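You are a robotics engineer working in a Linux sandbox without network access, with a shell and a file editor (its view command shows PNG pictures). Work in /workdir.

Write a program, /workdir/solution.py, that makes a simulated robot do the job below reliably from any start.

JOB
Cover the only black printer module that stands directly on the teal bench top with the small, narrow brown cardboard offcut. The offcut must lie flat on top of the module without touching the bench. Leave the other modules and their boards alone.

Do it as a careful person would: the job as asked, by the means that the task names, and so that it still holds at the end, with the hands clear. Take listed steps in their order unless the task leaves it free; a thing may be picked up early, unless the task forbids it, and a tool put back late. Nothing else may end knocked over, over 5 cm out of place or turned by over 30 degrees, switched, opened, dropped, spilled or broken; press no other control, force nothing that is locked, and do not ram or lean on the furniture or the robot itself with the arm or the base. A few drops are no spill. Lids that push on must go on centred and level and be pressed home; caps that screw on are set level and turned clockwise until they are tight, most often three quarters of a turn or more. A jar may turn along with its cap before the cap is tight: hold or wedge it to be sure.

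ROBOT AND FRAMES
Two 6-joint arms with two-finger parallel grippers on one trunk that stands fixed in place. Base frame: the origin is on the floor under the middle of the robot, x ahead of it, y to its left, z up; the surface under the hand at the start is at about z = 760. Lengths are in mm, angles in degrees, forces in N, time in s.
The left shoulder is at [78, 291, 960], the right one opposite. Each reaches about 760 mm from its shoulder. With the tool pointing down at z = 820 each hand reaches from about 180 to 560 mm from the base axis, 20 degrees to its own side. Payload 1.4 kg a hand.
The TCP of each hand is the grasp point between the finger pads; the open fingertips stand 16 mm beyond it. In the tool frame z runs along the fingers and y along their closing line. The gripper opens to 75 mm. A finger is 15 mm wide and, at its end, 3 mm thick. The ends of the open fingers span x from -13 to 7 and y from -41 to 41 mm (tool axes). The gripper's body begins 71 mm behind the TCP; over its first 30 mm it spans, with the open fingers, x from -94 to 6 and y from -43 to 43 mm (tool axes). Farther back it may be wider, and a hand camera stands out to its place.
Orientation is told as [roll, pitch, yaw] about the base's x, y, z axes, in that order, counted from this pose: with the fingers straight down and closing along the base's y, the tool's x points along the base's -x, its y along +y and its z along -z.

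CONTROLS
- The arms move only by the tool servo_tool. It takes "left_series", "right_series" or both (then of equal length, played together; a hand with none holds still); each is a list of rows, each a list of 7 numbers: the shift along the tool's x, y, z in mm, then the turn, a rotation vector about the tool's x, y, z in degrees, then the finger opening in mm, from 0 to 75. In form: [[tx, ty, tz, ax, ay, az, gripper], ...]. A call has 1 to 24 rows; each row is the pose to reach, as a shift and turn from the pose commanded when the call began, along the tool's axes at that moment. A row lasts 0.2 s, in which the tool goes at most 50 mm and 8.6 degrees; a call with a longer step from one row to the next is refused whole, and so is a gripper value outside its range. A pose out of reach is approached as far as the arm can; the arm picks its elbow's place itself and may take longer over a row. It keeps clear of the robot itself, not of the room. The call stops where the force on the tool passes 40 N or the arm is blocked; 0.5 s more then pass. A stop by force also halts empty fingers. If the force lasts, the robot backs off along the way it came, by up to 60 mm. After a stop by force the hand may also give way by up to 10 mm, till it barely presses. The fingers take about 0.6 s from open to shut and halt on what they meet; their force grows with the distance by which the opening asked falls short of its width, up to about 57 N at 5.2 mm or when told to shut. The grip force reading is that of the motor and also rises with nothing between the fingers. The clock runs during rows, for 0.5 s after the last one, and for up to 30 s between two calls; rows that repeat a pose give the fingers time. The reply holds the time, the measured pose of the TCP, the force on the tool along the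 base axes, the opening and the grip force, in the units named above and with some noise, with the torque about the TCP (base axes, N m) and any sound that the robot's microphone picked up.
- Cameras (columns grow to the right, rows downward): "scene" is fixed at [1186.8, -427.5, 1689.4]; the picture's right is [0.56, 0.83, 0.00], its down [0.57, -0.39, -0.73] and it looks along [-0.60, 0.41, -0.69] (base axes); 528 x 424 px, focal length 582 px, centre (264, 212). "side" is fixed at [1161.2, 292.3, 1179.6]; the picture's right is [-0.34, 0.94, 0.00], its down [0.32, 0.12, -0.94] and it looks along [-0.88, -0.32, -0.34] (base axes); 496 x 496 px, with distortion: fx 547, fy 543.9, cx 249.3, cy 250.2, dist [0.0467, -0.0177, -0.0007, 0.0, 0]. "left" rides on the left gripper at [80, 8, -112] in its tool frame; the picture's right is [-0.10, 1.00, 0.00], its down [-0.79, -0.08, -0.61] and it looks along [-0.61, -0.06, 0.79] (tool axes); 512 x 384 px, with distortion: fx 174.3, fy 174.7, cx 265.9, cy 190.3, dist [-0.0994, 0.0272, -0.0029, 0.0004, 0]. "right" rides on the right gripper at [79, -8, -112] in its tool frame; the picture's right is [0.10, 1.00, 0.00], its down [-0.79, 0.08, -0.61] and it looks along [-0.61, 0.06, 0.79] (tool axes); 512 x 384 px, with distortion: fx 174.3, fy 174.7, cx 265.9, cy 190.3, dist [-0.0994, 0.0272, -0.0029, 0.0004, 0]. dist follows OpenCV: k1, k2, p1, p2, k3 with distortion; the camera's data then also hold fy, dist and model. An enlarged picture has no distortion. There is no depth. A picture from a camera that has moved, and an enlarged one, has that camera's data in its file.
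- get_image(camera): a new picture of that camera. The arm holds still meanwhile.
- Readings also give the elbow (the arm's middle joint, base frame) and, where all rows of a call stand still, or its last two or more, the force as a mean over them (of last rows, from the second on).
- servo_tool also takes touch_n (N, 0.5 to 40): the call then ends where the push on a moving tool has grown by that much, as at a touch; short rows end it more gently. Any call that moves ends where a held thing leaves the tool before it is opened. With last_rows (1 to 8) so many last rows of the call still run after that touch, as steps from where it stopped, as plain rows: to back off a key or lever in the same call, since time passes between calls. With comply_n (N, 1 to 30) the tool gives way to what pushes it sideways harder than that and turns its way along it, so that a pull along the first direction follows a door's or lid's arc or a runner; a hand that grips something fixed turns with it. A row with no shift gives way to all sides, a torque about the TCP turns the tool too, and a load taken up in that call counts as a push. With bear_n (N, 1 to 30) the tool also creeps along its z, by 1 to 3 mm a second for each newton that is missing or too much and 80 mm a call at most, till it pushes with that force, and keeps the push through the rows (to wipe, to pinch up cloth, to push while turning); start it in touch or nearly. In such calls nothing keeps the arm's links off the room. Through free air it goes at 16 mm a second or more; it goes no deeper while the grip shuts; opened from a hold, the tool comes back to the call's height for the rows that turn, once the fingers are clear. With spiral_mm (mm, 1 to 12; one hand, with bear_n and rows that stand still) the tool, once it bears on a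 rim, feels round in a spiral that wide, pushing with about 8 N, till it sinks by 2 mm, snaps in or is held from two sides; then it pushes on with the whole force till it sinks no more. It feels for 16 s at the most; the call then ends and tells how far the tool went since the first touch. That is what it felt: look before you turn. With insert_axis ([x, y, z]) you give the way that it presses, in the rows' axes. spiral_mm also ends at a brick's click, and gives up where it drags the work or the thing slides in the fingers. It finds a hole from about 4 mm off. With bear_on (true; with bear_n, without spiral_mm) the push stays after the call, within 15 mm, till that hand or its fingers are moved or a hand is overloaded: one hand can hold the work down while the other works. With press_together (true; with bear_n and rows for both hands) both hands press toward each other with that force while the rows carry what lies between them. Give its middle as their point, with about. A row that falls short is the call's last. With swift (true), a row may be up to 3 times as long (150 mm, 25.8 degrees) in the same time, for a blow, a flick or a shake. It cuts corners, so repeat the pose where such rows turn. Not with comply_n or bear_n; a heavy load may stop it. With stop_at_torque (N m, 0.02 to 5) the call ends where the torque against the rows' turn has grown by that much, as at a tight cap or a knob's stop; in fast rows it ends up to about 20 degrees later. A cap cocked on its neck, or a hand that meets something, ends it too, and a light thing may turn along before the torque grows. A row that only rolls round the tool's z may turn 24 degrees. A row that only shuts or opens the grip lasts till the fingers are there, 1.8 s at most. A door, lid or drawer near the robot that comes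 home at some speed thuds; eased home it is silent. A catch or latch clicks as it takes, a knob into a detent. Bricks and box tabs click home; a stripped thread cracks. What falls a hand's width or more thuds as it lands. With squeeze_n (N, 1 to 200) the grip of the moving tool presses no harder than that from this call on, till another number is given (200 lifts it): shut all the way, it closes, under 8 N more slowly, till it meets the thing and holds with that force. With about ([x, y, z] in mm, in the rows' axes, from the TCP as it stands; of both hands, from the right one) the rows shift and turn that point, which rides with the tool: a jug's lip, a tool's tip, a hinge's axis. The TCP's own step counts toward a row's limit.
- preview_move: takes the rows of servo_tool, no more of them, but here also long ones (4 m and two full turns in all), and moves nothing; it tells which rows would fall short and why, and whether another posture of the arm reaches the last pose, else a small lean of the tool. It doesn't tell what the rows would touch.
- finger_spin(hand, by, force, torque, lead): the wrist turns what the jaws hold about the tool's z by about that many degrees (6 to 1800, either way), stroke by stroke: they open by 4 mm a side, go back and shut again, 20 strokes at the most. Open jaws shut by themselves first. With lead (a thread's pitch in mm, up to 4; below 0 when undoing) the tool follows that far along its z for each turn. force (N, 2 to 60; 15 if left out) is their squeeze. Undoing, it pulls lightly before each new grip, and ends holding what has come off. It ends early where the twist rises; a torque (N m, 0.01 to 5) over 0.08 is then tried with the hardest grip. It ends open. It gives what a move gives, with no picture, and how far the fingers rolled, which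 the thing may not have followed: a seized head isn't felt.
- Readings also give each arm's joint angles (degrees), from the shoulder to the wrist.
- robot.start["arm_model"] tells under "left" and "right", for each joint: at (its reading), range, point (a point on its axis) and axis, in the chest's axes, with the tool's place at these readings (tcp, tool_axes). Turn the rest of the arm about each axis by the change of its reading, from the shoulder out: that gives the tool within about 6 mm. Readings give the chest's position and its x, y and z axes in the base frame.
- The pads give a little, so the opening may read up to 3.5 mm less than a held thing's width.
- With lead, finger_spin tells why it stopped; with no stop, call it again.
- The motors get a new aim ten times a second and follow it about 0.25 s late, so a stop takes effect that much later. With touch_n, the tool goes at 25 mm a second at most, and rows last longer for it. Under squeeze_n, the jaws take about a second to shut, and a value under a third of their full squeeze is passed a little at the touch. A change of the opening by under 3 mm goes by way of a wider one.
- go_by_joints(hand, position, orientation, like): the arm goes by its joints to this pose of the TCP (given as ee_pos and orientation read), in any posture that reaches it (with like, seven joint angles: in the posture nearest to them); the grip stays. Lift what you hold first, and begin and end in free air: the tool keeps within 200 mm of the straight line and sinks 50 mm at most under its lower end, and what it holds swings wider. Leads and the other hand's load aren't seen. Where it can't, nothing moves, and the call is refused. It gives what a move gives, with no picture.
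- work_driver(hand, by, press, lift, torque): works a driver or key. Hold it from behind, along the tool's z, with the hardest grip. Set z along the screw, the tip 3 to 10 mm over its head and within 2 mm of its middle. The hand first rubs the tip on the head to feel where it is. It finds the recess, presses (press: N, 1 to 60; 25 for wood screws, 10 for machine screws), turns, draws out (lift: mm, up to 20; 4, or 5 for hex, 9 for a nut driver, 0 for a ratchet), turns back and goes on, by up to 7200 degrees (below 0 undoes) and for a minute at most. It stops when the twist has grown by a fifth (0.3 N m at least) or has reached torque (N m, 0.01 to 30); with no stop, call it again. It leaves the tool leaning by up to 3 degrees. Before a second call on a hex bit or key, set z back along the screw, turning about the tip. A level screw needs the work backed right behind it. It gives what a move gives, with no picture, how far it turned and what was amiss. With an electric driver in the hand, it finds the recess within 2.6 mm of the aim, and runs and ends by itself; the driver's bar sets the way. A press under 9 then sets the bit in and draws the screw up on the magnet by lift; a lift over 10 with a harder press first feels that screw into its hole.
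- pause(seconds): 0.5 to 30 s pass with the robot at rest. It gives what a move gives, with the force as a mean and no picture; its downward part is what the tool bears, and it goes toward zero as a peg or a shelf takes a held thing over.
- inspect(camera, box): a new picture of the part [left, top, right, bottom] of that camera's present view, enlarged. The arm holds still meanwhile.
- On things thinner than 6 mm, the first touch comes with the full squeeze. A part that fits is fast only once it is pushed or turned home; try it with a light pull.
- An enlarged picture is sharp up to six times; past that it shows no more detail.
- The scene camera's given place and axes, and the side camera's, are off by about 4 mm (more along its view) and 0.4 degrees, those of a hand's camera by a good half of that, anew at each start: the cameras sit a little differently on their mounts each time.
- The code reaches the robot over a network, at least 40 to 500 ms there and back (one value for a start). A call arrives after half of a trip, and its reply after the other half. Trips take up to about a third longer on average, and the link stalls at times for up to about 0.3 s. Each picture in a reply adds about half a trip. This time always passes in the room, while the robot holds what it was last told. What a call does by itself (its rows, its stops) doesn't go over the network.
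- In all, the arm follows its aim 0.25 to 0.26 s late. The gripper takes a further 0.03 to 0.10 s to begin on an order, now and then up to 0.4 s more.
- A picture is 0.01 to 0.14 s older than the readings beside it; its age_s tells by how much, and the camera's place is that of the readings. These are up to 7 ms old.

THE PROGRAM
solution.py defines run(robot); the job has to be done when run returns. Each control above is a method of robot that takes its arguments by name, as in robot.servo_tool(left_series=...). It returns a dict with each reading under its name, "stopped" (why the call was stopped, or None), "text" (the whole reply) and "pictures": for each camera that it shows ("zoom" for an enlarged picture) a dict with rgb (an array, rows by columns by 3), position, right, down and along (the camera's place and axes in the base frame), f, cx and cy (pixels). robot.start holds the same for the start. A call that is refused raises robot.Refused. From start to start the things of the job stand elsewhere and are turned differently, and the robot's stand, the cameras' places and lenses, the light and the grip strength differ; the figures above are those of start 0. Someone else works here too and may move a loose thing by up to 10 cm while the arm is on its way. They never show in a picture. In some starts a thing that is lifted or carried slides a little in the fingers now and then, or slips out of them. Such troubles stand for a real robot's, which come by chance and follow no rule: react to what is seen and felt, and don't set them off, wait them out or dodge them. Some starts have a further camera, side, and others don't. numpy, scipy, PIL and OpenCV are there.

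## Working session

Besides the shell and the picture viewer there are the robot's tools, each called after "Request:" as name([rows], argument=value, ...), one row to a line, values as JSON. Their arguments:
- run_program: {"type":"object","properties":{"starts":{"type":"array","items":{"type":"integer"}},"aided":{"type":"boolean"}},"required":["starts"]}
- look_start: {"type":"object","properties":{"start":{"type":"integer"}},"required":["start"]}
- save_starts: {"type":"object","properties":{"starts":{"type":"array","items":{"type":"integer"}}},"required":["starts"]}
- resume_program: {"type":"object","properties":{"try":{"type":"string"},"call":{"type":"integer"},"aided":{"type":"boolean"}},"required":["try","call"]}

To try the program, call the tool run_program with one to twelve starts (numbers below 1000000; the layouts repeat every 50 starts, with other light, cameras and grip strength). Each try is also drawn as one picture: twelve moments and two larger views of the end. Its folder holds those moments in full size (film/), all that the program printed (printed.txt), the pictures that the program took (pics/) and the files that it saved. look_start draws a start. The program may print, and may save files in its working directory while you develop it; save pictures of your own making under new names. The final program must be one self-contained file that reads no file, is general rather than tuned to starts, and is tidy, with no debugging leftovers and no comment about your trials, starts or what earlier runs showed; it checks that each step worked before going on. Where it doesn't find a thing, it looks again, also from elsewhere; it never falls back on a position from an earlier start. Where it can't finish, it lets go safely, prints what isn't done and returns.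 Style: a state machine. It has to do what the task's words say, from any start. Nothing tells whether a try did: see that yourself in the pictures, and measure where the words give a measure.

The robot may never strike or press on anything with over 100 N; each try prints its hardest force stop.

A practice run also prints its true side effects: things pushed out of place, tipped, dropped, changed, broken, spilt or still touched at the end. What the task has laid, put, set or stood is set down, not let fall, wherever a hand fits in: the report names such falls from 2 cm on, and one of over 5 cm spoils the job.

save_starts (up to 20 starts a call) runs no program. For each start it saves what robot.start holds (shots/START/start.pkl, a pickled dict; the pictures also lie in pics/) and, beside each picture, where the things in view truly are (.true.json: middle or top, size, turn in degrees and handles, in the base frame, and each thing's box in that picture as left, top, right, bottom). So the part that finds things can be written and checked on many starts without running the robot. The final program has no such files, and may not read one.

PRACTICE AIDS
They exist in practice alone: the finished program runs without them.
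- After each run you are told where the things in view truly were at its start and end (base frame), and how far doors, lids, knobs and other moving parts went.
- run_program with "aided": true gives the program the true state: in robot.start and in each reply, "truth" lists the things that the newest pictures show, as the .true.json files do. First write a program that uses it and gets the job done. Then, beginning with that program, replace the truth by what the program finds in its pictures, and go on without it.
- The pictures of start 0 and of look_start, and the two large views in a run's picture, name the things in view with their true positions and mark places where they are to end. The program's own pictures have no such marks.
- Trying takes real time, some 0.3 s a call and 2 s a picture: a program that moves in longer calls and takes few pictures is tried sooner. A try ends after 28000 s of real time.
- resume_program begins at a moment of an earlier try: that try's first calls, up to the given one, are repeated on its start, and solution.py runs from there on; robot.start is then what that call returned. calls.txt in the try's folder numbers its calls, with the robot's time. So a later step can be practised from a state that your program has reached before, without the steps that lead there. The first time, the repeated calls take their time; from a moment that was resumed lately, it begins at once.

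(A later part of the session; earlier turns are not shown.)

```bash
cd /workdir/dev && cat p0_head.py p1_geom.py p2_vision.py
```

```text
"""Cover the lone printer module with the cardboard offcut.

The offcut is wider than the jaws open, so the left hand first pushes it until
one end overhangs the bench edge, pinches that end with the tool level, carries
it over the module and lays it down. The right hand's camera, parked above the
bench, and the fixed cameras measure every step.
Lengths are in mm, angles in degrees, places in the base frame.
"""
from contextlib import suppress
from dataclasses import dataclass

import cv2
import numpy as np
from numpy.lib.stride_tricks import sliding_window_view
from scipy.linalg import block_diag
from scipy.ndimage import gaussian_filter, map_coordinates
from scipy.spatial.transform import Rotation

BENCH_Z = 760.0
CARD_HALF = np.array([130.0, 62.5, 1.5])
MODULE_HALF = np.array([35.5, 28.0, 16.0])
MODULE_RADIUS = 46.0
MODULE_TOP = BENCH_Z + 2 * MODULE_HALF[2]
SHOULDER = {"left": np.array([60.0, 300.0, 960.0]), "right": np.array([60.0, -300.0, 960.0])}
UP = np.array([0.0, 0.0, 1.0])


class Failure(Exception):
    """The job cannot be carried on."""


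# ---------------------------------------------------------------- geometry

def turn(axis, degrees):
    """Rotation matrices about a base axis, for a number or an array of angles."""
    angle = np.radians(np.asarray(degrees, float))
    k = "xyz".index(axis)
    i, j = (k + 1) % 3, (k + 2) % 3
    matrix = np.zeros(angle.shape + (3, 3))
    matrix[..., k, k] = 1
    matrix[..., i, i] = matrix[..., j, j] = np.cos(angle)
    matrix[..., j, i] = np.sin(angle)
    matrix[..., i, j] = -np.sin(angle)
    return matrix


def from_vector(degrees):
    return Rotation.from_rotvec(degrees, degrees=True).as_matrix()


def to_vector(matrix):
    return Rotation.from_matrix(matrix).as_rotvec(degrees=True)


def rotate(matrix, vector):
    return (matrix @ np.asarray(vector, float)[..., None])[..., 0]


def direction(heading):
    return turn("z", heading)[..., 0]


def heading_of(vector):
    return np.degrees(np.arctan2(vector[..., 1], vector[..., 0]))


def dot(first, second):
    return np.sum(first * second, axis=-1)


def flat_length(vector):
    return np.hypot(vector[..., 0], vector[..., 1])


def wrap(angle, period=360.0):
    return (angle + period / 2) % period - period / 2


def at_height(point, z):
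    point = np.array(point, float)
    point[..., 2] = z
    return point


def combinations(*values):
    return [grid.ravel() for grid in np.meshgrid(*values, indexing="ij")]


@dataclass
class Pose:
    """A place and three axes (the columns); both may hold whole arrays of them."""
    point: np.ndarray
    axes: np.ndarray

    def __matmul__(self, other):
        return Pose(self.to_base(other.point), self.axes @ other.axes)

    def __getitem__(self, index):
        return Pose(self.point[index], self.axes[index])

    def inverse(self):
        back = np.swapaxes(self.axes, -1, -2)
        return Pose(-rotate(back, self.point), back)

    def to_base(self, local):
        return self.point + rotate(self.axes, local)

    def to_local(self, point):
        return self.inverse().to_base(point)

    def shifted(self, shift):
        return Pose(self.point + shift, self.axes)

    def nudged(self, change):
        """Shifted by change[:3] and turned about its own place by change[3:]."""
        return Pose(self.point + change[:3], from_vector(change[3:]) @ self.axes)

    @property
    def yaw(self):
        return heading_of(self.axes[..., 0])

    @property
    def tilt(self):
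        return np.degrees(np.arccos(np.clip(self.axes[..., 2, 2], -1, 1)))


ORIGIN = Pose(np.zeros(3), np.eye(3))


def difference(pose, other):
    """The shift and turn that nudge the other pose into the first."""
    return np.concatenate([pose.point - other.point, to_vector(pose.axes @ other.axes.T)])


def lying(point, yaw):
    """The pose of the offcut flat on the bench."""
    return Pose(at_height(point, BENCH_Z + CARD_HALF[2]), turn("z", yaw))


def box_corners(half):
    """The top corners of a box, anticlockwise, then the bottom ones."""
    return np.array([[x, y, z] for z in (1, -1)
                     for x, y in ((1, 1), (-1, 1), (-1, -1), (1, -1))]) * half


def card_gap(card, point):
    """How far a point lies outside the offcut's outline (negative inside)."""
    excess = np.abs(card.to_local(point)[..., :2]) - CARD_HALF[:2]
    return flat_length(np.maximum(excess, 0)) + np.minimum(excess.max(axis=-1), 0)


@dataclass
class Edge:
    """The bench's edge: the heading of its inward normal and its offset."""
    heading: float
    offset: float

    def inside(self, point):
        return point @ direction(self.heading) - self.offset

    def along(self, point):
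        return point @ direction(self.heading + 90)

    def place(self, along, inside):
        frame = np.stack(np.broadcast_arrays(self.offset + inside, along, BENCH_Z), -1)
        return rotate(turn("z", self.heading), frame)


# ------------------------------------------------------------------ vision

@dataclass
class Camera:
    """A camera's name, the correction to its told pose, and whether that is known yet."""
    name: str
    fix: np.ndarray
    aligned: bool = False


class View:
    """One picture with its colour classes and its camera's geometry."""

    def __init__(self, camera, picture):
        self.camera = camera
        self.rgb = np.ascontiguousarray(picture["rgb"], np.uint8)
        self.size = np.array(self.rgb.shape[1::-1])
        self.told = Pose(np.array(picture["position"], float), Rotation.from_matrix(
            np.transpose([picture["right"], picture["down"], picture["along"]])).as_matrix())
        self.focal = np.array([picture["f"], picture.get("fy", picture["f"])], float)
        self.centre = np.array([picture["cx"], picture["cy"]], float) - 0.5
        dist = picture.get("dist")
        self.dist = np.zeros(5) if dist is None else np.array(dist, float)
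        smooth = cv2.GaussianBlur(self.rgb.astype(np.float32) / 255, (0, 0), 0.7)
        hue, colour, value = np.moveaxis(cv2.cvtColor(smooth, cv2.COLOR_RGB2HSV), -1, 0)
        self.teal = (hue > 170) & (hue < 215) & (colour > 0.24) & (value > 0.12)
        self.brown = (hue > 8) & (hue < np.where(colour > 0.62, 38, 44)) & (colour > 0.17) & (value > 0.14)
        level = np.median(value[self.teal]) if self.teal.any() else 0.55
        shadow = self.teal & (colour > 0.5) & (value > 0.25 * level)
        self.black = (value < 0.42 * level) & ~shadow
        self.dull = (value < 0.7 * level) & (colour < 0.3)
        self.grey = (value <= level) & (colour < 0.24)
        self.pale = (value > level) & (colour <= 0.3)

    @property
    def pose(self):
        return self.told.nudged(self.camera.fix)

    def pixels(self, points):
        pose = self.pose
        local = (points - pose.point) @ pose.axes
        x, y = np.moveaxis(local[..., :2] / np.maximum(local[..., 2:], 1e-3), -1, 0)
        k1, k2, p1, p2, k3 = self.dist
        r2 = np.minimum(x * x + y * y, 4.0)
        gain = 1 + r2 * (k1 + r2 * (k2 + r2 * k3))
        plane = np.stack([x * gain + 2 * p1 * x * y + p2 * (r2 + 2 * x * x),
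                          y * gain + 2 * p2 * x * y + p1 * (r2 + 2 * y * y)], -1)
        return np.clip(plane * self.focal + self.centre, -1e4, 1e4)

    def rays(self, pixels):
        """Unit rays through pixels, in the camera's own axes."""
        if not len(pixels):
            return np.zeros((0, 3))
        plane = ((np.asarray(pixels, float) - self.centre) / self.focal).reshape(-1, 1, 2)
        plane = cv2.undistortPointsIter(plane, np.eye(3), self.dist, None, None,
                                        (cv2.TERM_CRITERIA_COUNT, 30, 0))[:, 0]
        rays = np.column_stack([plane, np.ones(len(plane))])
        return rays / np.linalg.norm(rays, axis=1, keepdims=True)

    def sample(self, mask, points):
        """The mask's value at the picture of each point; 0 out of view."""
        pixels = self.pixels(points).astype(np.float32)
        return cv2.remap(mask.astype(np.float32), pixels, None, cv2.INTER_LINEAR)

    def scale(self, point):
        """Pixels per mm at a point."""
        return self.focal[0] / np.linalg.norm(point - self.pose.point)

    def painted(self, points):
        """The mask of the points' convex hull in the picture."""
        mask = np.zeros(self.rgb.shape[:2], np.uint8)
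        cv2.fillConvexPoly(mask, cv2.convexHull(np.round(self.pixels(points.reshape(-1, 3))).astype(np.int32)), 1)
        return mask.astype(bool)

    def outline(self, mask, hidden, count=160):
        """Rays along a mask's border, save where it meets `hidden` or the frame."""
        contours, _ = cv2.findContours(mask.astype(np.uint8), cv2.RETR_EXTERNAL, cv2.CHAIN_APPROX_NONE)
        pixels = np.concatenate([c[:, 0] for c in contours] + [np.zeros((0, 2), int)])
        keep = np.all((pixels > 1) & (pixels < self.size - 2), axis=1) & ~hidden[pixels[:, 1], pixels[:, 0]]
        pixels = pixels[keep]
        return self.rays(pixels[::max(1, len(pixels) // count)])


def morph(mask, operation, radius):
    size = 2 * max(1, int(round(radius))) + 1
    kernel = cv2.getStructuringElement(cv2.MORPH_ELLIPSE, (size, size))
    return cv2.morphologyEx(mask.astype(np.uint8), operation, kernel).astype(bool)


def on_plane(pose, rays, z):
    """Where a camera's rays meet a level plane."""
    rays = rays @ pose.axes.T
    return pose.point + rays * ((z - pose.point[2]) / np.minimum(rays[:, 2], -1e-3))[:, None]


def level_grid(centre, yaw, half, step, z):
    x, y = np.meshgrid(np.arange(-half, half + 1, step), np.arange(-half, half + 1, step))
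    return at_height(np.stack([x, y, 0 * x], -1) @ turn("z", yaw).T + centre, z)


def search_card(view, centre, half):
    """The level pose at which a brown rectangle of the offcut's size fits best."""
    step = 5
    grid = level_grid(centre, 0, half + 170, step, centre[2] + CARD_HALF[2])
    brown, teal = view.sample(view.brown, grid), view.sample(view.teal, grid)
    offsets = level_grid(np.zeros(3), 0, 185, step, 0)
    within = np.abs(grid - centre)[..., :2].max(axis=-1) <= half
    best = (0.12, None)
    for yaw in range(0, 180, 5):
        gap = card_gap(Pose(np.zeros(3), turn("z", yaw)), offsets)
        body, rim = np.float32(gap < 0), np.float32((gap > 12) & (gap < 38))
        score = (cv2.filter2D(brown - 0.7 * teal, -1, body / body.sum())
                 - 2.0 * cv2.filter2D(brown, -1, rim / rim.sum())) * within
        index = np.unravel_index(score.argmax(), score.shape)
        if score[index] > best[0]:
            best = (score[index], Pose(grid[index] - CARD_HALF[2] * UP, turn("z", yaw)))
    return best[1]


def card_outline(view, card, slack):
    """Rays along the unhidden border of the brown patch where the offcut should be."""
    scale = view.scale(card.point)
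    corners = card.to_base(box_corners(CARD_HALF))
    expected = view.painted(corners)
    region = view.painted(corners[:, None] + box_corners(slack * np.array([0.8, 0.8, 0.5])))
    count, labels = cv2.connectedComponents(np.uint8(morph(view.brown, cv2.MORPH_OPEN, 2.5 * scale) & region))
    nearness = np.exp(-cv2.distanceTransform(np.uint8(~expected), cv2.DIST_L2, 3) / (0.3 * slack * scale))
    weight, area = np.bincount(labels.ravel(), nearness.ravel(), count), np.bincount(labels.ravel(), None, count)
    weight[0] = 0
    mask = (((weight == weight.max()) | (weight > 0.9 * area)) & (weight > 100 * scale ** 2))[labels]
    hidden = (view.grey | view.dull | view.black) & ~morph(mask, cv2.MORPH_DILATE, 3 * scale)
    hidden = morph(morph(hidden, cv2.MORPH_OPEN, 1.5 * scale) | ~region, cv2.MORPH_DILATE, 5 * scale + 1)
    return view.outline(morph(mask, cv2.MORPH_DILATE, 1), hidden)


def card_agreement(view, camera, rays, card):
    """How well a picture bears out a pose of the offcut; under 1 it does not."""
    errors, _, places = outline_errors(camera, rays, card)
    fitting = np.abs(errors) < 2.5
    bearings = heading_of(card.to_local(places[fitting]) / CARD_HALF)
    seen = view.pose @ camera.inverse() @ card
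    local = level_grid(np.zeros(3), 0, 150, 5, CARD_HALF[2])
    gap, grid = card_gap(ORIGIN, local), seen.to_base(local)
    bench = view.sample(view.teal, grid)[gap < -6].mean()
    spill = view.sample(view.brown, grid)[(gap > 8) & (gap < 18)].mean()
    return min(fitting.mean() / 0.4, len(np.unique(bearings // 10)) / 10, 2 - bench / 0.06, 2 - spill / 0.25)


def outline_errors(camera, rays, card):
    """For each ray: how far it passes outside the offcut, which way, and where."""
    rays = rays @ camera.axes.T
    corners = (card.to_base(box_corners(CARD_HALF)) - camera.point).reshape(2, 4, 3)
    sides = np.roll(corners, -1, axis=1) - corners
    normals = np.cross(corners, sides)
    normals /= np.linalg.norm(normals, axis=-1, keepdims=True)
    sight = card.point - camera.point
    normals *= -np.sign(normals @ sight)[..., None]
    outside = normals @ rays.T
    side = outside.min(axis=0).argmax(axis=0)
    layer = outside[:, side, np.arange(len(rays))].argmin(axis=0)
    normal, corner = normals[layer, side], corners[layer, side]
    across = np.cross(normal, sides[layer, side])
    depth = np.sum(corner * across, axis=1) / np.sum(rays * across, axis=1)
    distance = np.linalg.norm(sight)
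    reach = rays * np.clip(depth, max(distance - 150, 20), distance + 150)[:, None]
    return np.sum(normal * reach, axis=1), normal, camera.point + reach


def sighting_errors(camera, ray, point):
    """The same for a ray that should pass through a point."""
    ray = camera.axes @ ray
    side = np.cross(ray, UP) / flat_length(ray)
    normals = np.array([side, np.cross(ray, side)])
    return normals @ (camera.point - point), normals, np.array([point, point])


def leverage(normals, places, pivot):
    """How errors along normals change as a body shifts and turns about its pivot."""
    return np.hstack([normals, np.radians(np.cross(places - pivot, normals))])


def module_candidates(views, centre, half):
    """Places of black lumps of the module's size with teal bench all round, best first."""
    step = 4
    grid = level_grid(centre, 0, half + 100, step, BENCH_Z + MODULE_HALF[2])
    radius = flat_length(level_grid(np.zeros(3), 0, 100, step, 0))
    core, rim = np.float32(radius < 30), np.float32((radius > 62) & (radius < 92))
    within = np.abs(grid - centre)[..., :2].max(axis=-1) <= half
    found = []
    for view in views:
        black = view.sample(view.black, grid)
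        score = (cv2.filter2D(black, -1, core / core.sum()) - 2.5 * cv2.filter2D(black, -1, rim / rim.sum()))
        bench = cv2.filter2D(view.sample(view.teal, grid), -1, rim / rim.sum())
        score = score * np.minimum(bench / 0.7, 1) * (bench > 0.3) * within
        for _ in range(3):
            index = np.unravel_index(score.argmax(), score.shape)
            if score[index] > 0.2:
                found.append((score[index], grid[index]))
            score = score * (flat_length(grid - grid[index]) > 70)
    return [point for _, point in sorted(found, key=lambda item: -item[0])]


def module_sighting(view, guess):
    """The ray to the middle of a whole, free-standing module near a guess, or None."""
    scale = view.scale(guess)
    lumps = morph(morph(view.black, cv2.MORPH_CLOSE, 3 * scale), cv2.MORPH_OPEN, 6 * scale)
    solid = np.zeros(lumps.shape, np.uint8)
    contours, _ = cv2.findContours(morph(view.black, cv2.MORPH_CLOSE, 4 * scale).astype(np.uint8),
                                   cv2.RETR_EXTERNAL, cv2.CHAIN_APPROX_SIMPLE)
    cv2.drawContours(solid, contours, -1, 1, cv2.FILLED)
    solid = morph(solid & (~view.teal | view.black) | lumps, cv2.MORPH_CLOSE, 1.5 * scale)
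    contours, _ = cv2.findContours(morph(solid, cv2.MORPH_OPEN, 6.5 * scale).astype(np.uint8),
                                   cv2.RETR_EXTERNAL, cv2.CHAIN_APPROX_SIMPLE)
    expected = view.painted(guess + box_corners(MODULE_HALF)).sum()
    for contour in contours:
        hull = cv2.convexHull(contour)
        moments = cv2.moments(hull)
        framed = np.all((hull[:, 0] > 2) & (hull[:, 0] < view.size - 3))
        if not framed or not 0.55 < moments["m00"] / max(expected, 1) < 1.35:
            continue
        middle = np.array([moments["m10"], moments["m01"]]) / moments["m00"]
        body = cv2.fillConvexPoly(np.zeros(lumps.shape, np.uint8), hull, 1).astype(bool)
        rim = morph(body, cv2.MORPH_DILATE, 16 * scale) & ~morph(body, cv2.MORPH_DILATE, 6 * scale)
        free = view.brown[rim].mean() < 0.1 and (view.teal | view.pale)[rim].mean() > 0.7
        close = np.linalg.norm(middle - view.pixels(guess)) < 45 * scale
        if free and close and view.black[body].mean() > 0.45:
            return view.rays([middle])[0]
    return None


def fit_edge(view, near):
    """The straight border of the teal top that faces the left shoulder, or None."""
    scale = view.scale(near)
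    count, labels = cv2.connectedComponents(morph(view.teal, cv2.MORPH_OPEN, 3 * scale).astype(np.uint8))
    around = view.painted(near + box_corners(np.array([170, 170, 0])))
    top = labels == 1 + np.argmax(np.bincount(labels[around], minlength=count + 1)[1:])
    rays = view.outline(top, morph(view.brown | view.black, cv2.MORPH_DILATE, 6 * scale + 1), 800)
    points = on_plane(view.pose, rays, BENCH_Z)
    points = points[flat_length(points - near) < 550]
    best, edge = 20, None
    for heading in np.arange(-180, 180, 1.0):
        offsets = np.sort(points @ direction(heading))
        beyond = np.arange(len(offsets))
        score = np.searchsorted(offsets, offsets + 7) - 1.5 * beyond
        score *= (offsets > SHOULDER["left"] @ direction(heading)) & (offsets < view.pose.point @ direction(heading))
        if len(score) and score.max() > best:
            best, edge = score.max(), Edge(heading, offsets[score.argmax()] + 3.5)
    if edge is None:
        return None
    for width in (6, 4, 3):
        line = points[np.abs(edge.inside(points)) < width]
        if len(line) < 20 or np.ptp(edge.along(line)) < 150:
            return None
        heading = edge.heading - np.degrees(np.arctan(np.polyfit(edge.along(line), edge.inside(line), 1)[0]))
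        edge = Edge(heading, np.mean(line @ direction(heading)) - 0.5 / scale)
    return edge


class Clutter:
    """Distance from each place on the bench to the nearest thing, save offcut and module."""
    STEP, HALF, CENTRE = 5, 600, np.array([600.0, 0.0, 0.0])

    def __init__(self, views, card, module, edge):
        grid = level_grid(self.CENTRE, 0, self.HALF, self.STEP, BENCH_Z + 5)
        taken = np.any([view.sample(view.black | view.brown | view.dull, grid) > 0.5 for view in views], axis=0)
        taken &= np.all([view.sample(view.teal & ~view.black, grid) < 0.9 for view in views], axis=0)
        taken &= (card_gap(card, grid) > 25) & (flat_length(grid - module) > 75) & (edge.inside(grid) > 25)
        self.distance = self.STEP * cv2.distanceTransform(np.uint8(~taken), cv2.DIST_L2, 3)

    def gap(self, points):
        index = np.round((points - self.CENTRE + self.HALF)[..., :2] / self.STEP).astype(int)
        index = np.clip(index, 0, len(self.distance) - 1)
        return self.distance[index[..., 1], index[..., 0]]


class Eyes:
    """All cameras. Every measurement also refines where each camera truly is."""
    MOUNT_DOUBT = np.array([4.0, 4.0, 4.0, 0.4, 0.4, 0.4])
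    HAND_DOUBT = np.array([8.0, 8.0, 8.0, 3.5, 3.5, 3.5])
    DRIFT = np.array([0.2, 0.2, 0.2, 0.02, 0.02, 0.02])

    def __init__(self, robot):
        self.robot = robot
        names = [name for name in ("scene", "side", "right", "left") if name in robot.start["pictures"]]
        self.cameras = {name: Camera(name, np.zeros(6), name not in SHOULDER) for name in names}
        self.slots = {name: slice(6 * k, 6 * k + 6) for k, name in enumerate(names)}
        self.doubt = np.diag(np.concatenate(
            [self.HAND_DOUBT if name in SHOULDER else self.MOUNT_DOUBT for name in names]) ** 2)
        self.fixed = [name for name in names if name not in SHOULDER]
        self.wide = {}

    def hand_moved(self, hand):
        """A hand's camera lies differently in each posture: forget what was known of it."""
        slot = self.slots[hand]
        self.doubt[slot, :] = self.doubt[:, slot] = 0
        self.doubt[slot, slot] = np.diag(self.HAND_DOUBT ** 2)
        self.cameras[hand] = Camera(hand, np.zeros(6))
        self.wide.pop(hand, None)

    def glance(self, name):
        """A new picture of a camera's whole view."""
        self.wide[name] = View(self.cameras[name], self.robot.get_image(camera=name)["pictures"][name])
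        return self.wide[name]

    def zoom(self, name, points, margin):
        """An enlarged picture round some points, or None where they are out of view."""
        wide = self.wide.get(name) or self.glance(name)
        points = np.atleast_2d(points)
        pixels = wide.pixels((points[:, None] + box_corners(margin * np.array([1, 1, 0.3]))).reshape(-1, 3))
        low = np.clip(pixels.min(axis=0), 0, wide.size).astype(int)
        high = np.clip(pixels.max(axis=0), 0, wide.size).astype(int)
        if np.any(high - low < 20):
            return None
        if np.max((high - low) / wide.size) > 0.75:
            return self.glance(name)
        reply = self.robot.inspect(camera=name, box=low.tolist() + high.tolist())
        return View(self.cameras[name], reply["pictures"]["zoom"])

    def outlines(self, names, guess, slack):
        """The offcut's outline in every one of these cameras that shows enough of it."""
        found = []
        for name in names:
            unsure = 0 if self.cameras[name].aligned else 0.12 * np.linalg.norm(
                guess.point - (self.wide.get(name) or self.glance(name)).pose.point)
            view = self.zoom(name, guess.to_base(box_corners(CARD_HALF)), slack + unsure)
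            rays = [] if view is None else card_outline(view, guess, slack + unsure)
            if len(rays) >= 30:
                found.append((view, rays))
        return found

    def sightings(self, names, guess):
        """Rays to the module from every one of these cameras that shows it whole."""
        views = [self.zoom(name, guess, 90) for name in names if self.cameras[name].aligned]
        rays = [(view, module_sighting(view, guess)) for view in views if view is not None]
        return [(view, ray) for view, ray in rays if ray is not None]

    def card(self, names, guess, spread):
        """The offcut's pose near a guess, or None."""
        return self.fit_card(self.outlines(names, guess, 15 + 1.5 * spread[:3].max()), guess, spread)

    def fit_card(self, outlines, guess, spread):
        """The pose that explains the outlines; cameras that disagree are left out."""
        while outlines:
            def terms(change, poses):
                card = guess.nudged(change)
                for (view, rays), pose in zip(outlines, poses):
                    errors, normals, places = outline_errors(pose, rays, card)
                    yield errors, normals, places, -leverage(normals, places, card.point)

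            views = [view for view, _ in outlines]
            state, doubt, _ = self.solve(views, terms, spread, np.geomspace(50, 1.5, 24))
            merit = [card_agreement(view, self.pose_in(view, state), rays, guess.nudged(state[:6]))
                     for view, rays in outlines]
            if min(merit) < 1:
                outlines = [item for k, item in enumerate(outlines) if k != np.argmin(merit)]
                continue
            sigma = np.sqrt(np.diag(doubt)[:6])
            if sigma[:3].max() > 7 or sigma[3:].max() > 1.5:
                return None
            self.commit(views, state, doubt)
            return guess.nudged(state[:6])
        return None

    def module(self, names, guess):
        """The middle of the module near a guess, or None."""
        sightings = self.sightings(names, guess)
        if not any(view.camera.name != "side" for view, _ in sightings):
            return None

        def terms(change, poses):
            for (view, ray), pose in zip(sightings, poses):
                errors, normals, places = sighting_errors(pose, ray, guess + change[:3])
                yield errors, normals, places, -leverage(normals, places, places)

        views = [view for view, _ in sightings]
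        state, doubt, errors = self.solve(views, terms, np.array([50, 50, 0.1, 1, 1, 1]), np.geomspace(50, 4, 8))
        if np.median([np.linalg.norm(error) for error in errors]) > 8:
            return None
        self.commit(views, state, doubt)
        return guess + state[:3]

    def pose_in(self, view, state):
        return view.told.nudged(state[6:][self.slots[view.camera.name]])

    def solve(self, views, terms, spread, widths):
        """Robust Gauss-Newton over a thing's change of pose and all cameras' corrections."""
        start = np.concatenate([np.zeros(6)] + [camera.fix for camera in self.cameras.values()])
        drift = np.diag(np.tile(self.DRIFT, len(self.cameras)) ** 2)
        prior = block_diag(np.diag(spread ** -2.0), np.linalg.inv(self.doubt + drift))
        state = start.copy()
        for width in widths:
            normal, pull, errors = prior.copy(), prior @ (start - state), []
            poses = [self.pose_in(view, state) for view in views]
            for view, pose, (error, ways, places, slope) in zip(views, poses, terms(state[:6], poses)):
                rows = np.zeros((len(error), len(state)))
                rows[:, :6] = slope
                rows[:, 6:][:, self.slots[view.camera.name]] = leverage(ways, places, pose.point)
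                weight = 1 / (max(3.0, 0.5 * width) * (1 + (error / width / 1.5) ** 2)) ** 2
                normal += rows.T * weight @ rows
                pull -= rows.T @ (weight * error)
                errors.append(error)
            state += np.linalg.solve(normal, pull)
        return state, np.linalg.inv(normal), errors

    def commit(self, views, state, doubt):
        self.doubt = doubt[6:, 6:]
        for name, camera in self.cameras.items():
            camera.fix = state[6:][self.slots[name]]
        for view in views:
            view.camera.aligned = True
```

```bash
cd /workdir/dev && cat p3_plan.py p3b_push.py
```

```text
# ------------------------------------------------------------------- reach

LEVEL_TOOL = np.array([[0.0, 0.0, 1.0], [0.0, 1.0, 0.0], [-1.0, 0.0, 0.0]])
WRIST = np.array([-44.0, 0.0, -166.3])
HAND_CAMERA = np.array([80.0, 0.0, -112.0])
TIP = np.array([-3.0, 0.0, 16.0])
JOINT_LOW = np.array([-140.0, -80.0, 30.0, -86.0, 18.0, -114.0])
JOINT_HIGH = np.array([165.0, 110.0, 168.0, 86.0, 162.0, 114.0])
TRUNK_FRONT = 200.0
SAFE_INSIDE = 42.0


def tool_axes(heading, pitch, roll):
    """Fingers toward a heading, pitched down from level, rolled about themselves."""
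    return turn("z", heading) @ turn("y", pitch) @ turn("x", roll) @ LEVEL_TOOL


def posture_of(hand, tool):
    """The wrist's swing, radius and height about the shoulder; the hand's pitch, yaw and roll."""
    wrist = tool.to_base(WRIST) - SHOULDER[hand]
    swing = heading_of(wrist)
    axes = turn("z", -swing) @ tool.axes @ LEVEL_TOOL.T
    angles = np.degrees([np.arctan2(-axes[..., 2, 0], axes[..., 0, 0]), np.arcsin(np.clip(axes[..., 1, 0], -1, 1)),
                         np.arctan2(-axes[..., 1, 2], axes[..., 1, 1])])
    return np.stack([swing, flat_length(wrist), wrist[..., 2], *angles], -1)


def tool_in(hand, posture):
    swing, radius, height, pitch, yaw, roll = np.moveaxis(posture, -1, 0)
    axes = turn("z", swing) @ turn("y", pitch) @ turn("z", yaw) @ turn("x", roll) @ LEVEL_TOOL
    wrist = SHOULDER[hand] + radius[..., None] * direction(swing) + height[..., None] * UP
    return Pose(wrist - rotate(axes, WRIST), axes)


def joints_of(hand, tool):
    """The six joint angles; beyond the arm's length the elbow's angle runs out of its range."""
    upper, fore, bend = 264.0, np.hypot(245, 60), np.degrees(np.arctan2(60, 245))
    side = np.sign(SHOULDER[hand][1])
    swing, radius, height, pitch, yaw, roll = np.moveaxis(posture_of(hand, tool), -1, 0)
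    out, rise = radius - 20 - 74 * np.cos(np.radians(pitch)), height + 74 * np.sin(np.radians(pitch))
    cosine = (out ** 2 + rise ** 2 - upper ** 2 - fore ** 2) / (2 * upper * fore)
    fold = np.arccos(np.clip(cosine, -1, 1))
    shoulder = np.degrees(np.arctan2(out, rise) - np.arctan2(fore * np.sin(fold), upper + fore * np.cos(fold)))
    elbow = np.degrees(fold) + bend - 100 * np.maximum(cosine - 1, 0)
    return np.stack([-side * swing, shoulder, elbow, pitch - shoulder - elbow + 90, 90 + side * yaw, -side * roll], -1)


def ease(hand, tool):
    """How freely the arm takes a pose: under 0 it cannot, from 1 on it has room to spare."""
    joints = joints_of(hand, tool)
    slack = np.minimum(joints - JOINT_LOW, JOINT_HIGH - joints) / [8, 8, 20, 8, 8, 8]
    return np.minimum(slack.min(axis=-1), (tool.to_base(WRIST)[..., 0] - TRUNK_FRONT) / 25)


def finger_points(opening):
    return np.array([[x, side * (opening / 2 + y), z] for side in (-1, 1)
                     for x, y, z in ((-13, 3, 16), (7, 3, 16), (-33, 8, -6), (-53, 13, -28), (7, 13, -28))])


def body_points(opening):
    half = max(43.0, opening / 2 + 23)
    return np.array([[x, side * y, z] for side in (-1, 1)
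                     for x, y, z in ((-94, half, -71), (-44, half, -71), (6, half, -71), (-94, 43, -101),
                                     (70, 30, -92), (100, 30, -112), (-84, 40, -190), (-4, 40, -190))])


def hand_points(opening):
    return np.vstack([finger_points(opening), body_points(opening)])


def placed(tool, points):
    """Points of the hand in the base frame, along the last axis but one."""
    return tool.point[..., None, :] + points @ np.swapaxes(tool.axes, -1, -2)


@dataclass
class Site:
    """The bench's edge, the things on it and the module's middle."""
    edge: Edge
    clutter: Clutter
    module: np.ndarray

    def gap(self, points):
        return np.minimum(self.clutter.gap(points), flat_length(points - self.module) - MODULE_RADIUS)

    def tip_fits(self, tips):
        return (self.edge.inside(tips) > 20) & (self.gap(tips) > 15)

    def danger(self, cards):
        """By how much the offcut is too near to falling off the bench or to other things."""
        rim = np.array([[x, y, 0] for x in (-1, -0.5, 0, 0.5, 1) for y in (-1, 1)] + [[-1, 0, 0], [1, 0, 0]])
        room = np.minimum(self.clutter.gap(placed(cards, rim * CARD_HALF)).min(axis=-1),
                          card_gap(cards, self.module) - MODULE_RADIUS)
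        return np.maximum(SAFE_INSIDE - self.edge.inside(cards.point), 0) + np.maximum(15 - room, 0)

    def off_bench(self, points):
        return np.maximum(-self.edge.inside(points), points[..., 2] - BENCH_Z).min(axis=-1)

    def off_things(self, points):
        return np.maximum(self.gap(points), points[..., 2] - MODULE_TOP).min(axis=-1)


# ---------------------------------------------------------------- planning

PINCH_OPENING, HOVER = 64.0, 85.0
LAY_TILT, LAY_OPENING, LAY_HOVER, RETREAT = 6.0, 44.0, 35.0, 60.0


def end_grips():
    """The tool's poses, in the offcut's frame, for holding its +x end."""
    across, skew, roll = combinations([-42, -21, 0, 21, 42], np.arange(-60, 61, 15), [-90, 90])
    grips = Pose(np.column_stack([110 + 0 * across, across, 0 * across]), tool_axes(180 + skew, 0, roll))
    clear = placed(grips.inverse(), box_corners(CARD_HALF))[..., 2].min(axis=-1) > -50
    return grips[clear]


def squared(grip):
    """A tool pose in the offcut's frame, as it is once the shut pads lie flat on the offcut."""
    return Pose(at_height(grip.point, 0), tool_axes(heading_of(grip.axes[:, 2]), 0, 90 * np.sign(grip.axes[2, 1])))


def backed(tool, distance):
    """A tool pose drawn back level, against the way its fingers point."""
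    return tool.shifted(-distance * direction(heading_of(tool.axes[..., 2])))


def stand_offs(grips):
    """How far each grip must be drawn back for the open hand to come down past the offcut."""
    distances = np.arange(50, 111, 5)
    hands = placed(backed(grips[:, None], distances[:, None]), hand_points(PINCH_OPENING))
    return distances[np.argmax(card_gap(ORIGIN, hands).min(axis=-1) > 21, axis=1)]


def raised(tool, z):
    return Pose(at_height(tool.point, max(tool.point[2], z)), tool.axes)


def lay_options(hand, grips, site):
    """For each grip, the best tilted pose of the offcut on the module, and how good it is."""
    headings = heading_of(site.module - SHOULDER[hand]) + np.arange(-100, 101, 5)
    grip = grips[:, None]
    axes = turn("z", headings) @ turn("y", LAY_TILT) @ turn("z", -heading_of(grip.axes[..., 2]))
    rest = MODULE_TOP + CARD_HALF[2] + MODULE_HALF[0] * np.tan(np.radians(LAY_TILT))
    cards = Pose(np.broadcast_to(at_height(site.module, rest), axes.shape[:-1]), axes)
    tools = cards @ grip
    away = backed(tools, RETREAT)
    merit = np.min([ease(hand, tools), ease(hand, tools.shifted(LAY_HOVER * UP)), ease(hand, away)]
                   + [(site.off_things(placed(tool, body_points(LAY_OPENING))) - 3) / 15 for tool in (tools, away)], 0)
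    merit = np.minimum(merit, 1) - 0.002 * np.abs(posture_of(hand, tools)[..., 4])
    best = np.arange(len(merit)), merit.argmax(axis=1)
    return cards[best], merit[best]


def outward(card, edge):
    """The same offcut with its +x end toward the bench's edge."""
    return Pose(card.point, card.axes @ turn("z", 180 * (card.axes[..., 0] @ direction(edge.heading) > 0)))


def pinch_options(hand, cards, site):
    """For each pose of the offcut, the best pinch, the pose before it, and how good they are."""
    grips = end_grips()
    index, pitch = combinations(np.arange(len(grips.point)), [0, 4, 8, 12])
    level = outward(cards, site.edge)[:, None] @ grips[index]
    heading = heading_of(level.axes[..., 2])
    tools = Pose(level.point + 3 * UP, turn("z", heading) @ turn("y", pitch) @ turn("z", -heading) @ level.axes)
    ready = backed(tools, stand_offs(grips)[index, None])
    room = site.off_bench(placed(tools, hand_points(PINCH_OPENING)))
    merit = np.min([ease(hand, tools), ease(hand, ready), ease(hand, ready.shifted(HOVER * UP)), (room - 10) / 16,
                    np.broadcast_to(lay_options(hand, grips, site)[1][index] + 0.15, room.shape)], 0)
    merit = np.minimum(merit, 1) - 0.02 * pitch - 0.001 * np.abs(grips.inverse().point[index, 0])
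    best = np.arange(len(merit)), merit.argmax(axis=1)
    return tools[best], ready[best], merit[best]


# ----------------------------------------------------------------- pushing

STRIDE, STRIDES, START_GAP = 10.0, 30, 26.0
GYRATION, FRICTION_ANGLE = 105.0, 8.0
FINGER_STYLES = np.column_stack(combinations([0, 15, 30, 42], [0, 10, 20, 30], [-40, 0, 40]))
CONTACT_COST = {"left": 40.0, "right": 140.0}
LENGTH_COST, HOPELESS = 0.2, 1000.0


def pushing_tools(hand, tips, ways, styles):
    """Tool poses with the shut fingertips at these places, and what each costs.

    A style is the hand's lean toward the shoulder, its lean along the push, and how far
    the fingers' straight side is turned from facing the offcut. The cost is endless where
    the arm cannot reach, or where the tip would dig in or ride up on the offcut.
    """
    radial = heading_of(tips - SHOULDER[hand])
    lean = styles[..., 1:2] * ways - styles[..., 0:1] * direction(radial)
    roll = np.clip(wrap(heading_of(ways) + 180 - radial) + styles[..., 2], -95, 95)
    toward = heading_of(lean)
    axes = turn("z", toward) @ turn("y", flat_length(lean)) @ turn("z", -toward) @ tool_axes(radial + roll, 90, 0)
    tools = Pose(tips - axes @ TIP, axes)
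    fingers = finger_points(0)
    flanks = placed(tools, fingers[fingers[:, 2] < -20]) - tips[..., None, :]
    overhang = (dot(flanks, ways[..., None, :]) / flanks[..., 2]).max(axis=-1)
    trail = -dot(axes[..., 2], ways)
    askew = np.abs(wrap(heading_of(ways) + 180 - radial - roll))
    room = np.minimum(ease(hand, tools), ease(hand, tools.shifted(HOVER * UP)))
    height = placed(tools, body_points(0))[..., 2].min(axis=-1) - BENCH_Z
    works = (room > 0.3) & (trail > 0.03) & (overhang < 1.5) & (askew < 75) & (height > 22)
    cost = (20 * np.maximum(1 - room, 0) + 80 * np.maximum(0.25 - trail, 0) + 20 * np.maximum(overhang - 0.7, 0)
            + 0.1 * styles[..., 0] + 0.1 * askew)
    return tools, np.where(works, cost, np.inf)


class Pushes:
    """Straight pushes on the offcut's rim, in its own frame, and how it follows them.

    The bench's friction is taken as an ellipsoid of forces and torques; the fingertip
    slides along the rim wherever sticking would take more friction than it has.
    """

    def __init__(self, contacts, normals, skews):
        index, skew = combinations(np.arange(len(contacts)), skews)
        self.normals = np.asarray(normals)[index]
        self.ways = direction(self.normals + skew)
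        self.lengths = STRIDE * np.arange(STRIDES + 1)
        self.tips = np.asarray(contacts)[index, None] + self.lengths[:, None] * self.ways[:, None]
        points, yaws = np.zeros(self.tips.shape), np.zeros(self.tips.shape[:2])
        for k in range(STRIDES):
            swing = np.cross(UP, self.tips[:, k] - points[:, k]) / GYRATION
            normal = self.normals + yaws[:, k]
            sticking = self.ways - swing * (dot(swing, self.ways) / (1 + dot(swing, swing)))[:, None]
            force = direction(normal + np.clip(wrap(heading_of(sticking) - normal), -FRICTION_ANGLE, FRICTION_ANGLE))
            spin = dot(swing, force)
            give = np.maximum(dot(force + swing * spin[:, None], direction(normal)), 0.3)
            step = STRIDE * dot(self.ways, direction(normal)) / give
            points[:, k + 1] = points[:, k] + step[:, None] * force
            yaws[:, k + 1] = yaws[:, k] + np.degrees(step * spin / GYRATION)
        self.cards = Pose(points, turn("z", yaws))
        side = direction(self.normals + 90)[:, None]
        to_corner = np.abs(side) @ CARD_HALF - np.abs(dot(self.cards.to_local(self.tips), side))
        on_rim = (to_corner >= np.minimum(to_corner[:, :1], 16)) & (np.abs(skew[:, None] - yaws) < 45)
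        self.on_rim = np.logical_and.accumulate(on_rim, axis=1)

    @classmethod
    def all_round(cls):
        rim = [([x, side * CARD_HALF[1], 0], -90 * side) for side in (-1, 1) for x in np.linspace(-104, 104, 9)]
        rim += [([side * CARD_HALF[0], y, 0], 90 + 90 * side) for side in (-1, 1) for y in np.linspace(-40, 40, 5)]
        return cls(*zip(*rim), [-30, -15, 0, 15, 30])


@dataclass
class Push:
    """A chosen push; `normal` is the pushed side's inward heading in the offcut's frame."""
    hand: str
    style: np.ndarray
    normal: float
    contact: np.ndarray
    way: np.ndarray
    length: float
    cost: float
    fresh: bool


def pinch_cost(merit):
    cost = 120 * np.maximum(0.7 - merit, 0) + 400 * np.maximum(0.35 - merit, 0)
    return np.where(merit > -0.3, cost, HOPELESS)


class PushPlanner:
    """Chooses pushes that bring the offcut to a place where the left hand can pinch it.

    What is left to do from each pose of the offcut is tabled by value iteration, over a grid
    of its yaw and its place along and inside the bench's edge. The table is blurred at each
    round, so that plans keep away from poses where a small error would be fatal.
    """
    CELL, YAW_STEP, PAD, ROUNDS = 15.0, 7.5, 26, 7

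    def __init__(self, site):
        self.site, self.pushes = site, Pushes.all_round()
        alongs = site.edge.along(SHOULDER["left"]) + self.CELL * np.arange(-20, 44)
        self.places = site.edge.place(alongs[:, None], self.CELL * np.arange(38))
        self.yaws = np.arange(0, 180, self.YAW_STEP)
        pinching = np.array([self.pinch_costs(yaw) for yaw in self.yaws])
        danger = np.float32([site.danger(lying(self.places, yaw)) for yaw in self.yaws])
        effort = self.efforts()
        moves = [self.moves(yaw, danger, effort) for yaw in self.yaws]
        self.left_to_do = self.expected(pinching)
        for _ in range(self.ROUNDS):
            pushing = [(cost + self.seen_from_cells(self.left_to_do, ends.yaw, ends.point, HOPELESS)).min(axis=0)
                       for ends, cost in moves]
            self.left_to_do = self.expected(np.minimum(pinching, pushing))

    def pinch_costs(self, yaw):
        costs = np.full(self.places.shape[:2], HOPELESS)
        radius = flat_length(self.places - SHOULDER["left"])
        inside = self.site.edge.inside(self.places)
        near = (inside > 10) & (inside < 100) & (radius > 380)
        merit = pinch_options("left", lying(self.places[near], np.full(near.sum(), yaw)), self.site)[-1]
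        costs[near] = pinch_cost(merit) + 0.1 * np.maximum(radius[near] - 580, 0)
        return costs

    def expected(self, costs):
        blurred = gaussian_filter(np.minimum(costs, HOPELESS), 0.5, mode=("wrap", "nearest", "nearest"))
        return np.float32(blurred + 3 * np.maximum(60 - self.site.edge.inside(self.places), 0))

    def efforts(self):
        """For each heading and cell: the cost of the best hand and style for pushing there."""
        headings, radii = np.arange(0, 360, self.YAW_STEP), np.arange(0, 1000, 20)
        efforts = []
        for hand, shoulder in SHOULDER.items():
            tips = at_height(shoulder + radii[:, None, None, None] * direction(0), BENCH_Z)
            table = pushing_tools(hand, tips, direction(headings)[:, None], FINGER_STYLES)[1].min(axis=-1)
            offset = self.places - shoulder
            row = np.minimum(np.searchsorted(radii, flat_length(offset)), len(radii) - 1)
            column = np.round((headings[:, None, None] - heading_of(offset)) / self.YAW_STEP).astype(int)
            efforts.append(table[row, column % len(headings)] + CONTACT_COST[hand])
        return np.float32(np.where(self.site.tip_fits(self.places), np.min(efforts, axis=0), np.inf))

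    def seen_from_cells(self, table, angles, shifts, beyond):
        """For each angle and shift: that layer of a table, as read that far from every cell."""
        padded = np.pad(table, [(0, 0), (self.PAD, self.PAD), (self.PAD, self.PAD)], constant_values=beyond)
        layer, row, column = np.round(self.cell_of(angles, self.places[0, 0] + shifts)).astype(int)
        windows = sliding_window_view(padded, table.shape[1:], axis=(1, 2))
        return windows[layer % len(table), row + self.PAD, column + self.PAD]

    def cell_of(self, angles, points):
        edge = self.site.edge
        return np.array(np.broadcast_arrays(angles / self.YAW_STEP, edge.along(points - self.places[0, 0]) / self.CELL,
                                            edge.inside(points) / self.CELL))

    def moves(self, yaw, danger, effort):
        """Pushes on an offcut of this yaw: where it ends, and what that costs from every cell."""
        pushes, card = self.pushes, Pose(np.zeros(3), turn("z", yaw))
        some = np.s_[::2, [0, 2, 4, 7, 10, 14, 18, 23, 29]]
        cards, ways = card @ pushes.cards[some], card.to_base(pushes.ways[some[0], None])
        lengths = pushes.lengths[some[1]]
        tips = card.to_base(pushes.tips[some]) - START_GAP * ways * (lengths == 0)[:, None]
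        valid = pushes.on_rim[some] & (lengths > 0)
        danger = self.seen_from_cells(danger, cards.yaw, cards.point * valid[..., None], np.inf)
        effort = self.seen_from_cells(effort, heading_of(ways), tips, np.inf)
        effort[danger > danger[:, :1] + 2] = np.inf
        cost = np.maximum.accumulate(effort, axis=1) + np.float32(LENGTH_COST * lengths)[:, None, None]
        return cards[valid], np.uint16(np.minimum(cost[valid], HOPELESS))

    def cost_left(self, cards):
        table = np.concatenate([self.left_to_do, self.left_to_do[:1]])
        return map_coordinates(table, self.cell_of(cards.yaw % 180, cards.point), order=1, cval=HOPELESS)

    def best_of(self, card, pushes, hand, styles, fresh):
        """The best of these pushes for one hand, as a list that is empty if none will do."""
        cards, ways = card @ pushes.cards, rotate(card.axes, pushes.ways)
        contacts = at_height(card.to_base(pushes.tips), BENCH_Z)
        tips = contacts - fresh * START_GAP * ways[:, None] * (pushes.lengths == 0)[:, None]
        danger = self.site.danger(cards)
        allowed = pushes.on_rim & (danger <= danger[:, :1] + 0.5) & self.site.tip_fits(tips)
        allowed = np.logical_and.accumulate(allowed, axis=1)
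        effort = np.full(allowed.shape + (len(styles),), np.inf)
        for index in np.nonzero(allowed[:, 1])[0]:
            tools, cost = pushing_tools(hand, tips[index, allowed[index], None], ways[index], styles)
            clear = self.site.off_things(placed(tools, hand_points(0))) > 10
            effort[index, allowed[index]] = np.maximum.accumulate(np.where(clear, cost, np.inf))
        total = effort.min(axis=-1) + LENGTH_COST * pushes.lengths + fresh * CONTACT_COST[hand] + self.cost_left(cards)
        total[:, :1 + fresh] = np.inf
        index, stride = np.unravel_index(total.argmin(), total.shape)
        if total[index, stride] > 0.9 * HOPELESS:
            return []
        return [Push(hand, styles[effort[index, stride].argmin()], pushes.normals[index], contacts[index, 0],
                     ways[index], pushes.lengths[stride], total[index, stride], fresh)]

    def start(self, card):
        """The best push of each hand from a new contact."""
        return [push for hand in SHOULDER for push in self.best_of(card, self.pushes, hand, FINGER_STYLES, True)]

    def go_on(self, card, tip, push):
        """The best way to carry on from where the fingertip is, if it is still at the rim."""
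        inward, side = direction(push.normal), direction(push.normal + 90)
        local = at_height(card.to_local(tip), 0)
        gap = -local @ inward - np.abs(inward) @ CARD_HALF
        if not -18 < gap < 45 or abs(local @ side) > np.abs(side) @ CARD_HALF - 10:
            return []
        last = wrap(heading_of(push.way) - card.yaw - push.normal)
        pushes = Pushes([local + gap * inward], [push.normal], last + np.arange(-30, 31, 5))
        return self.best_of(card, pushes, push.hand, push.style[None], False)
```

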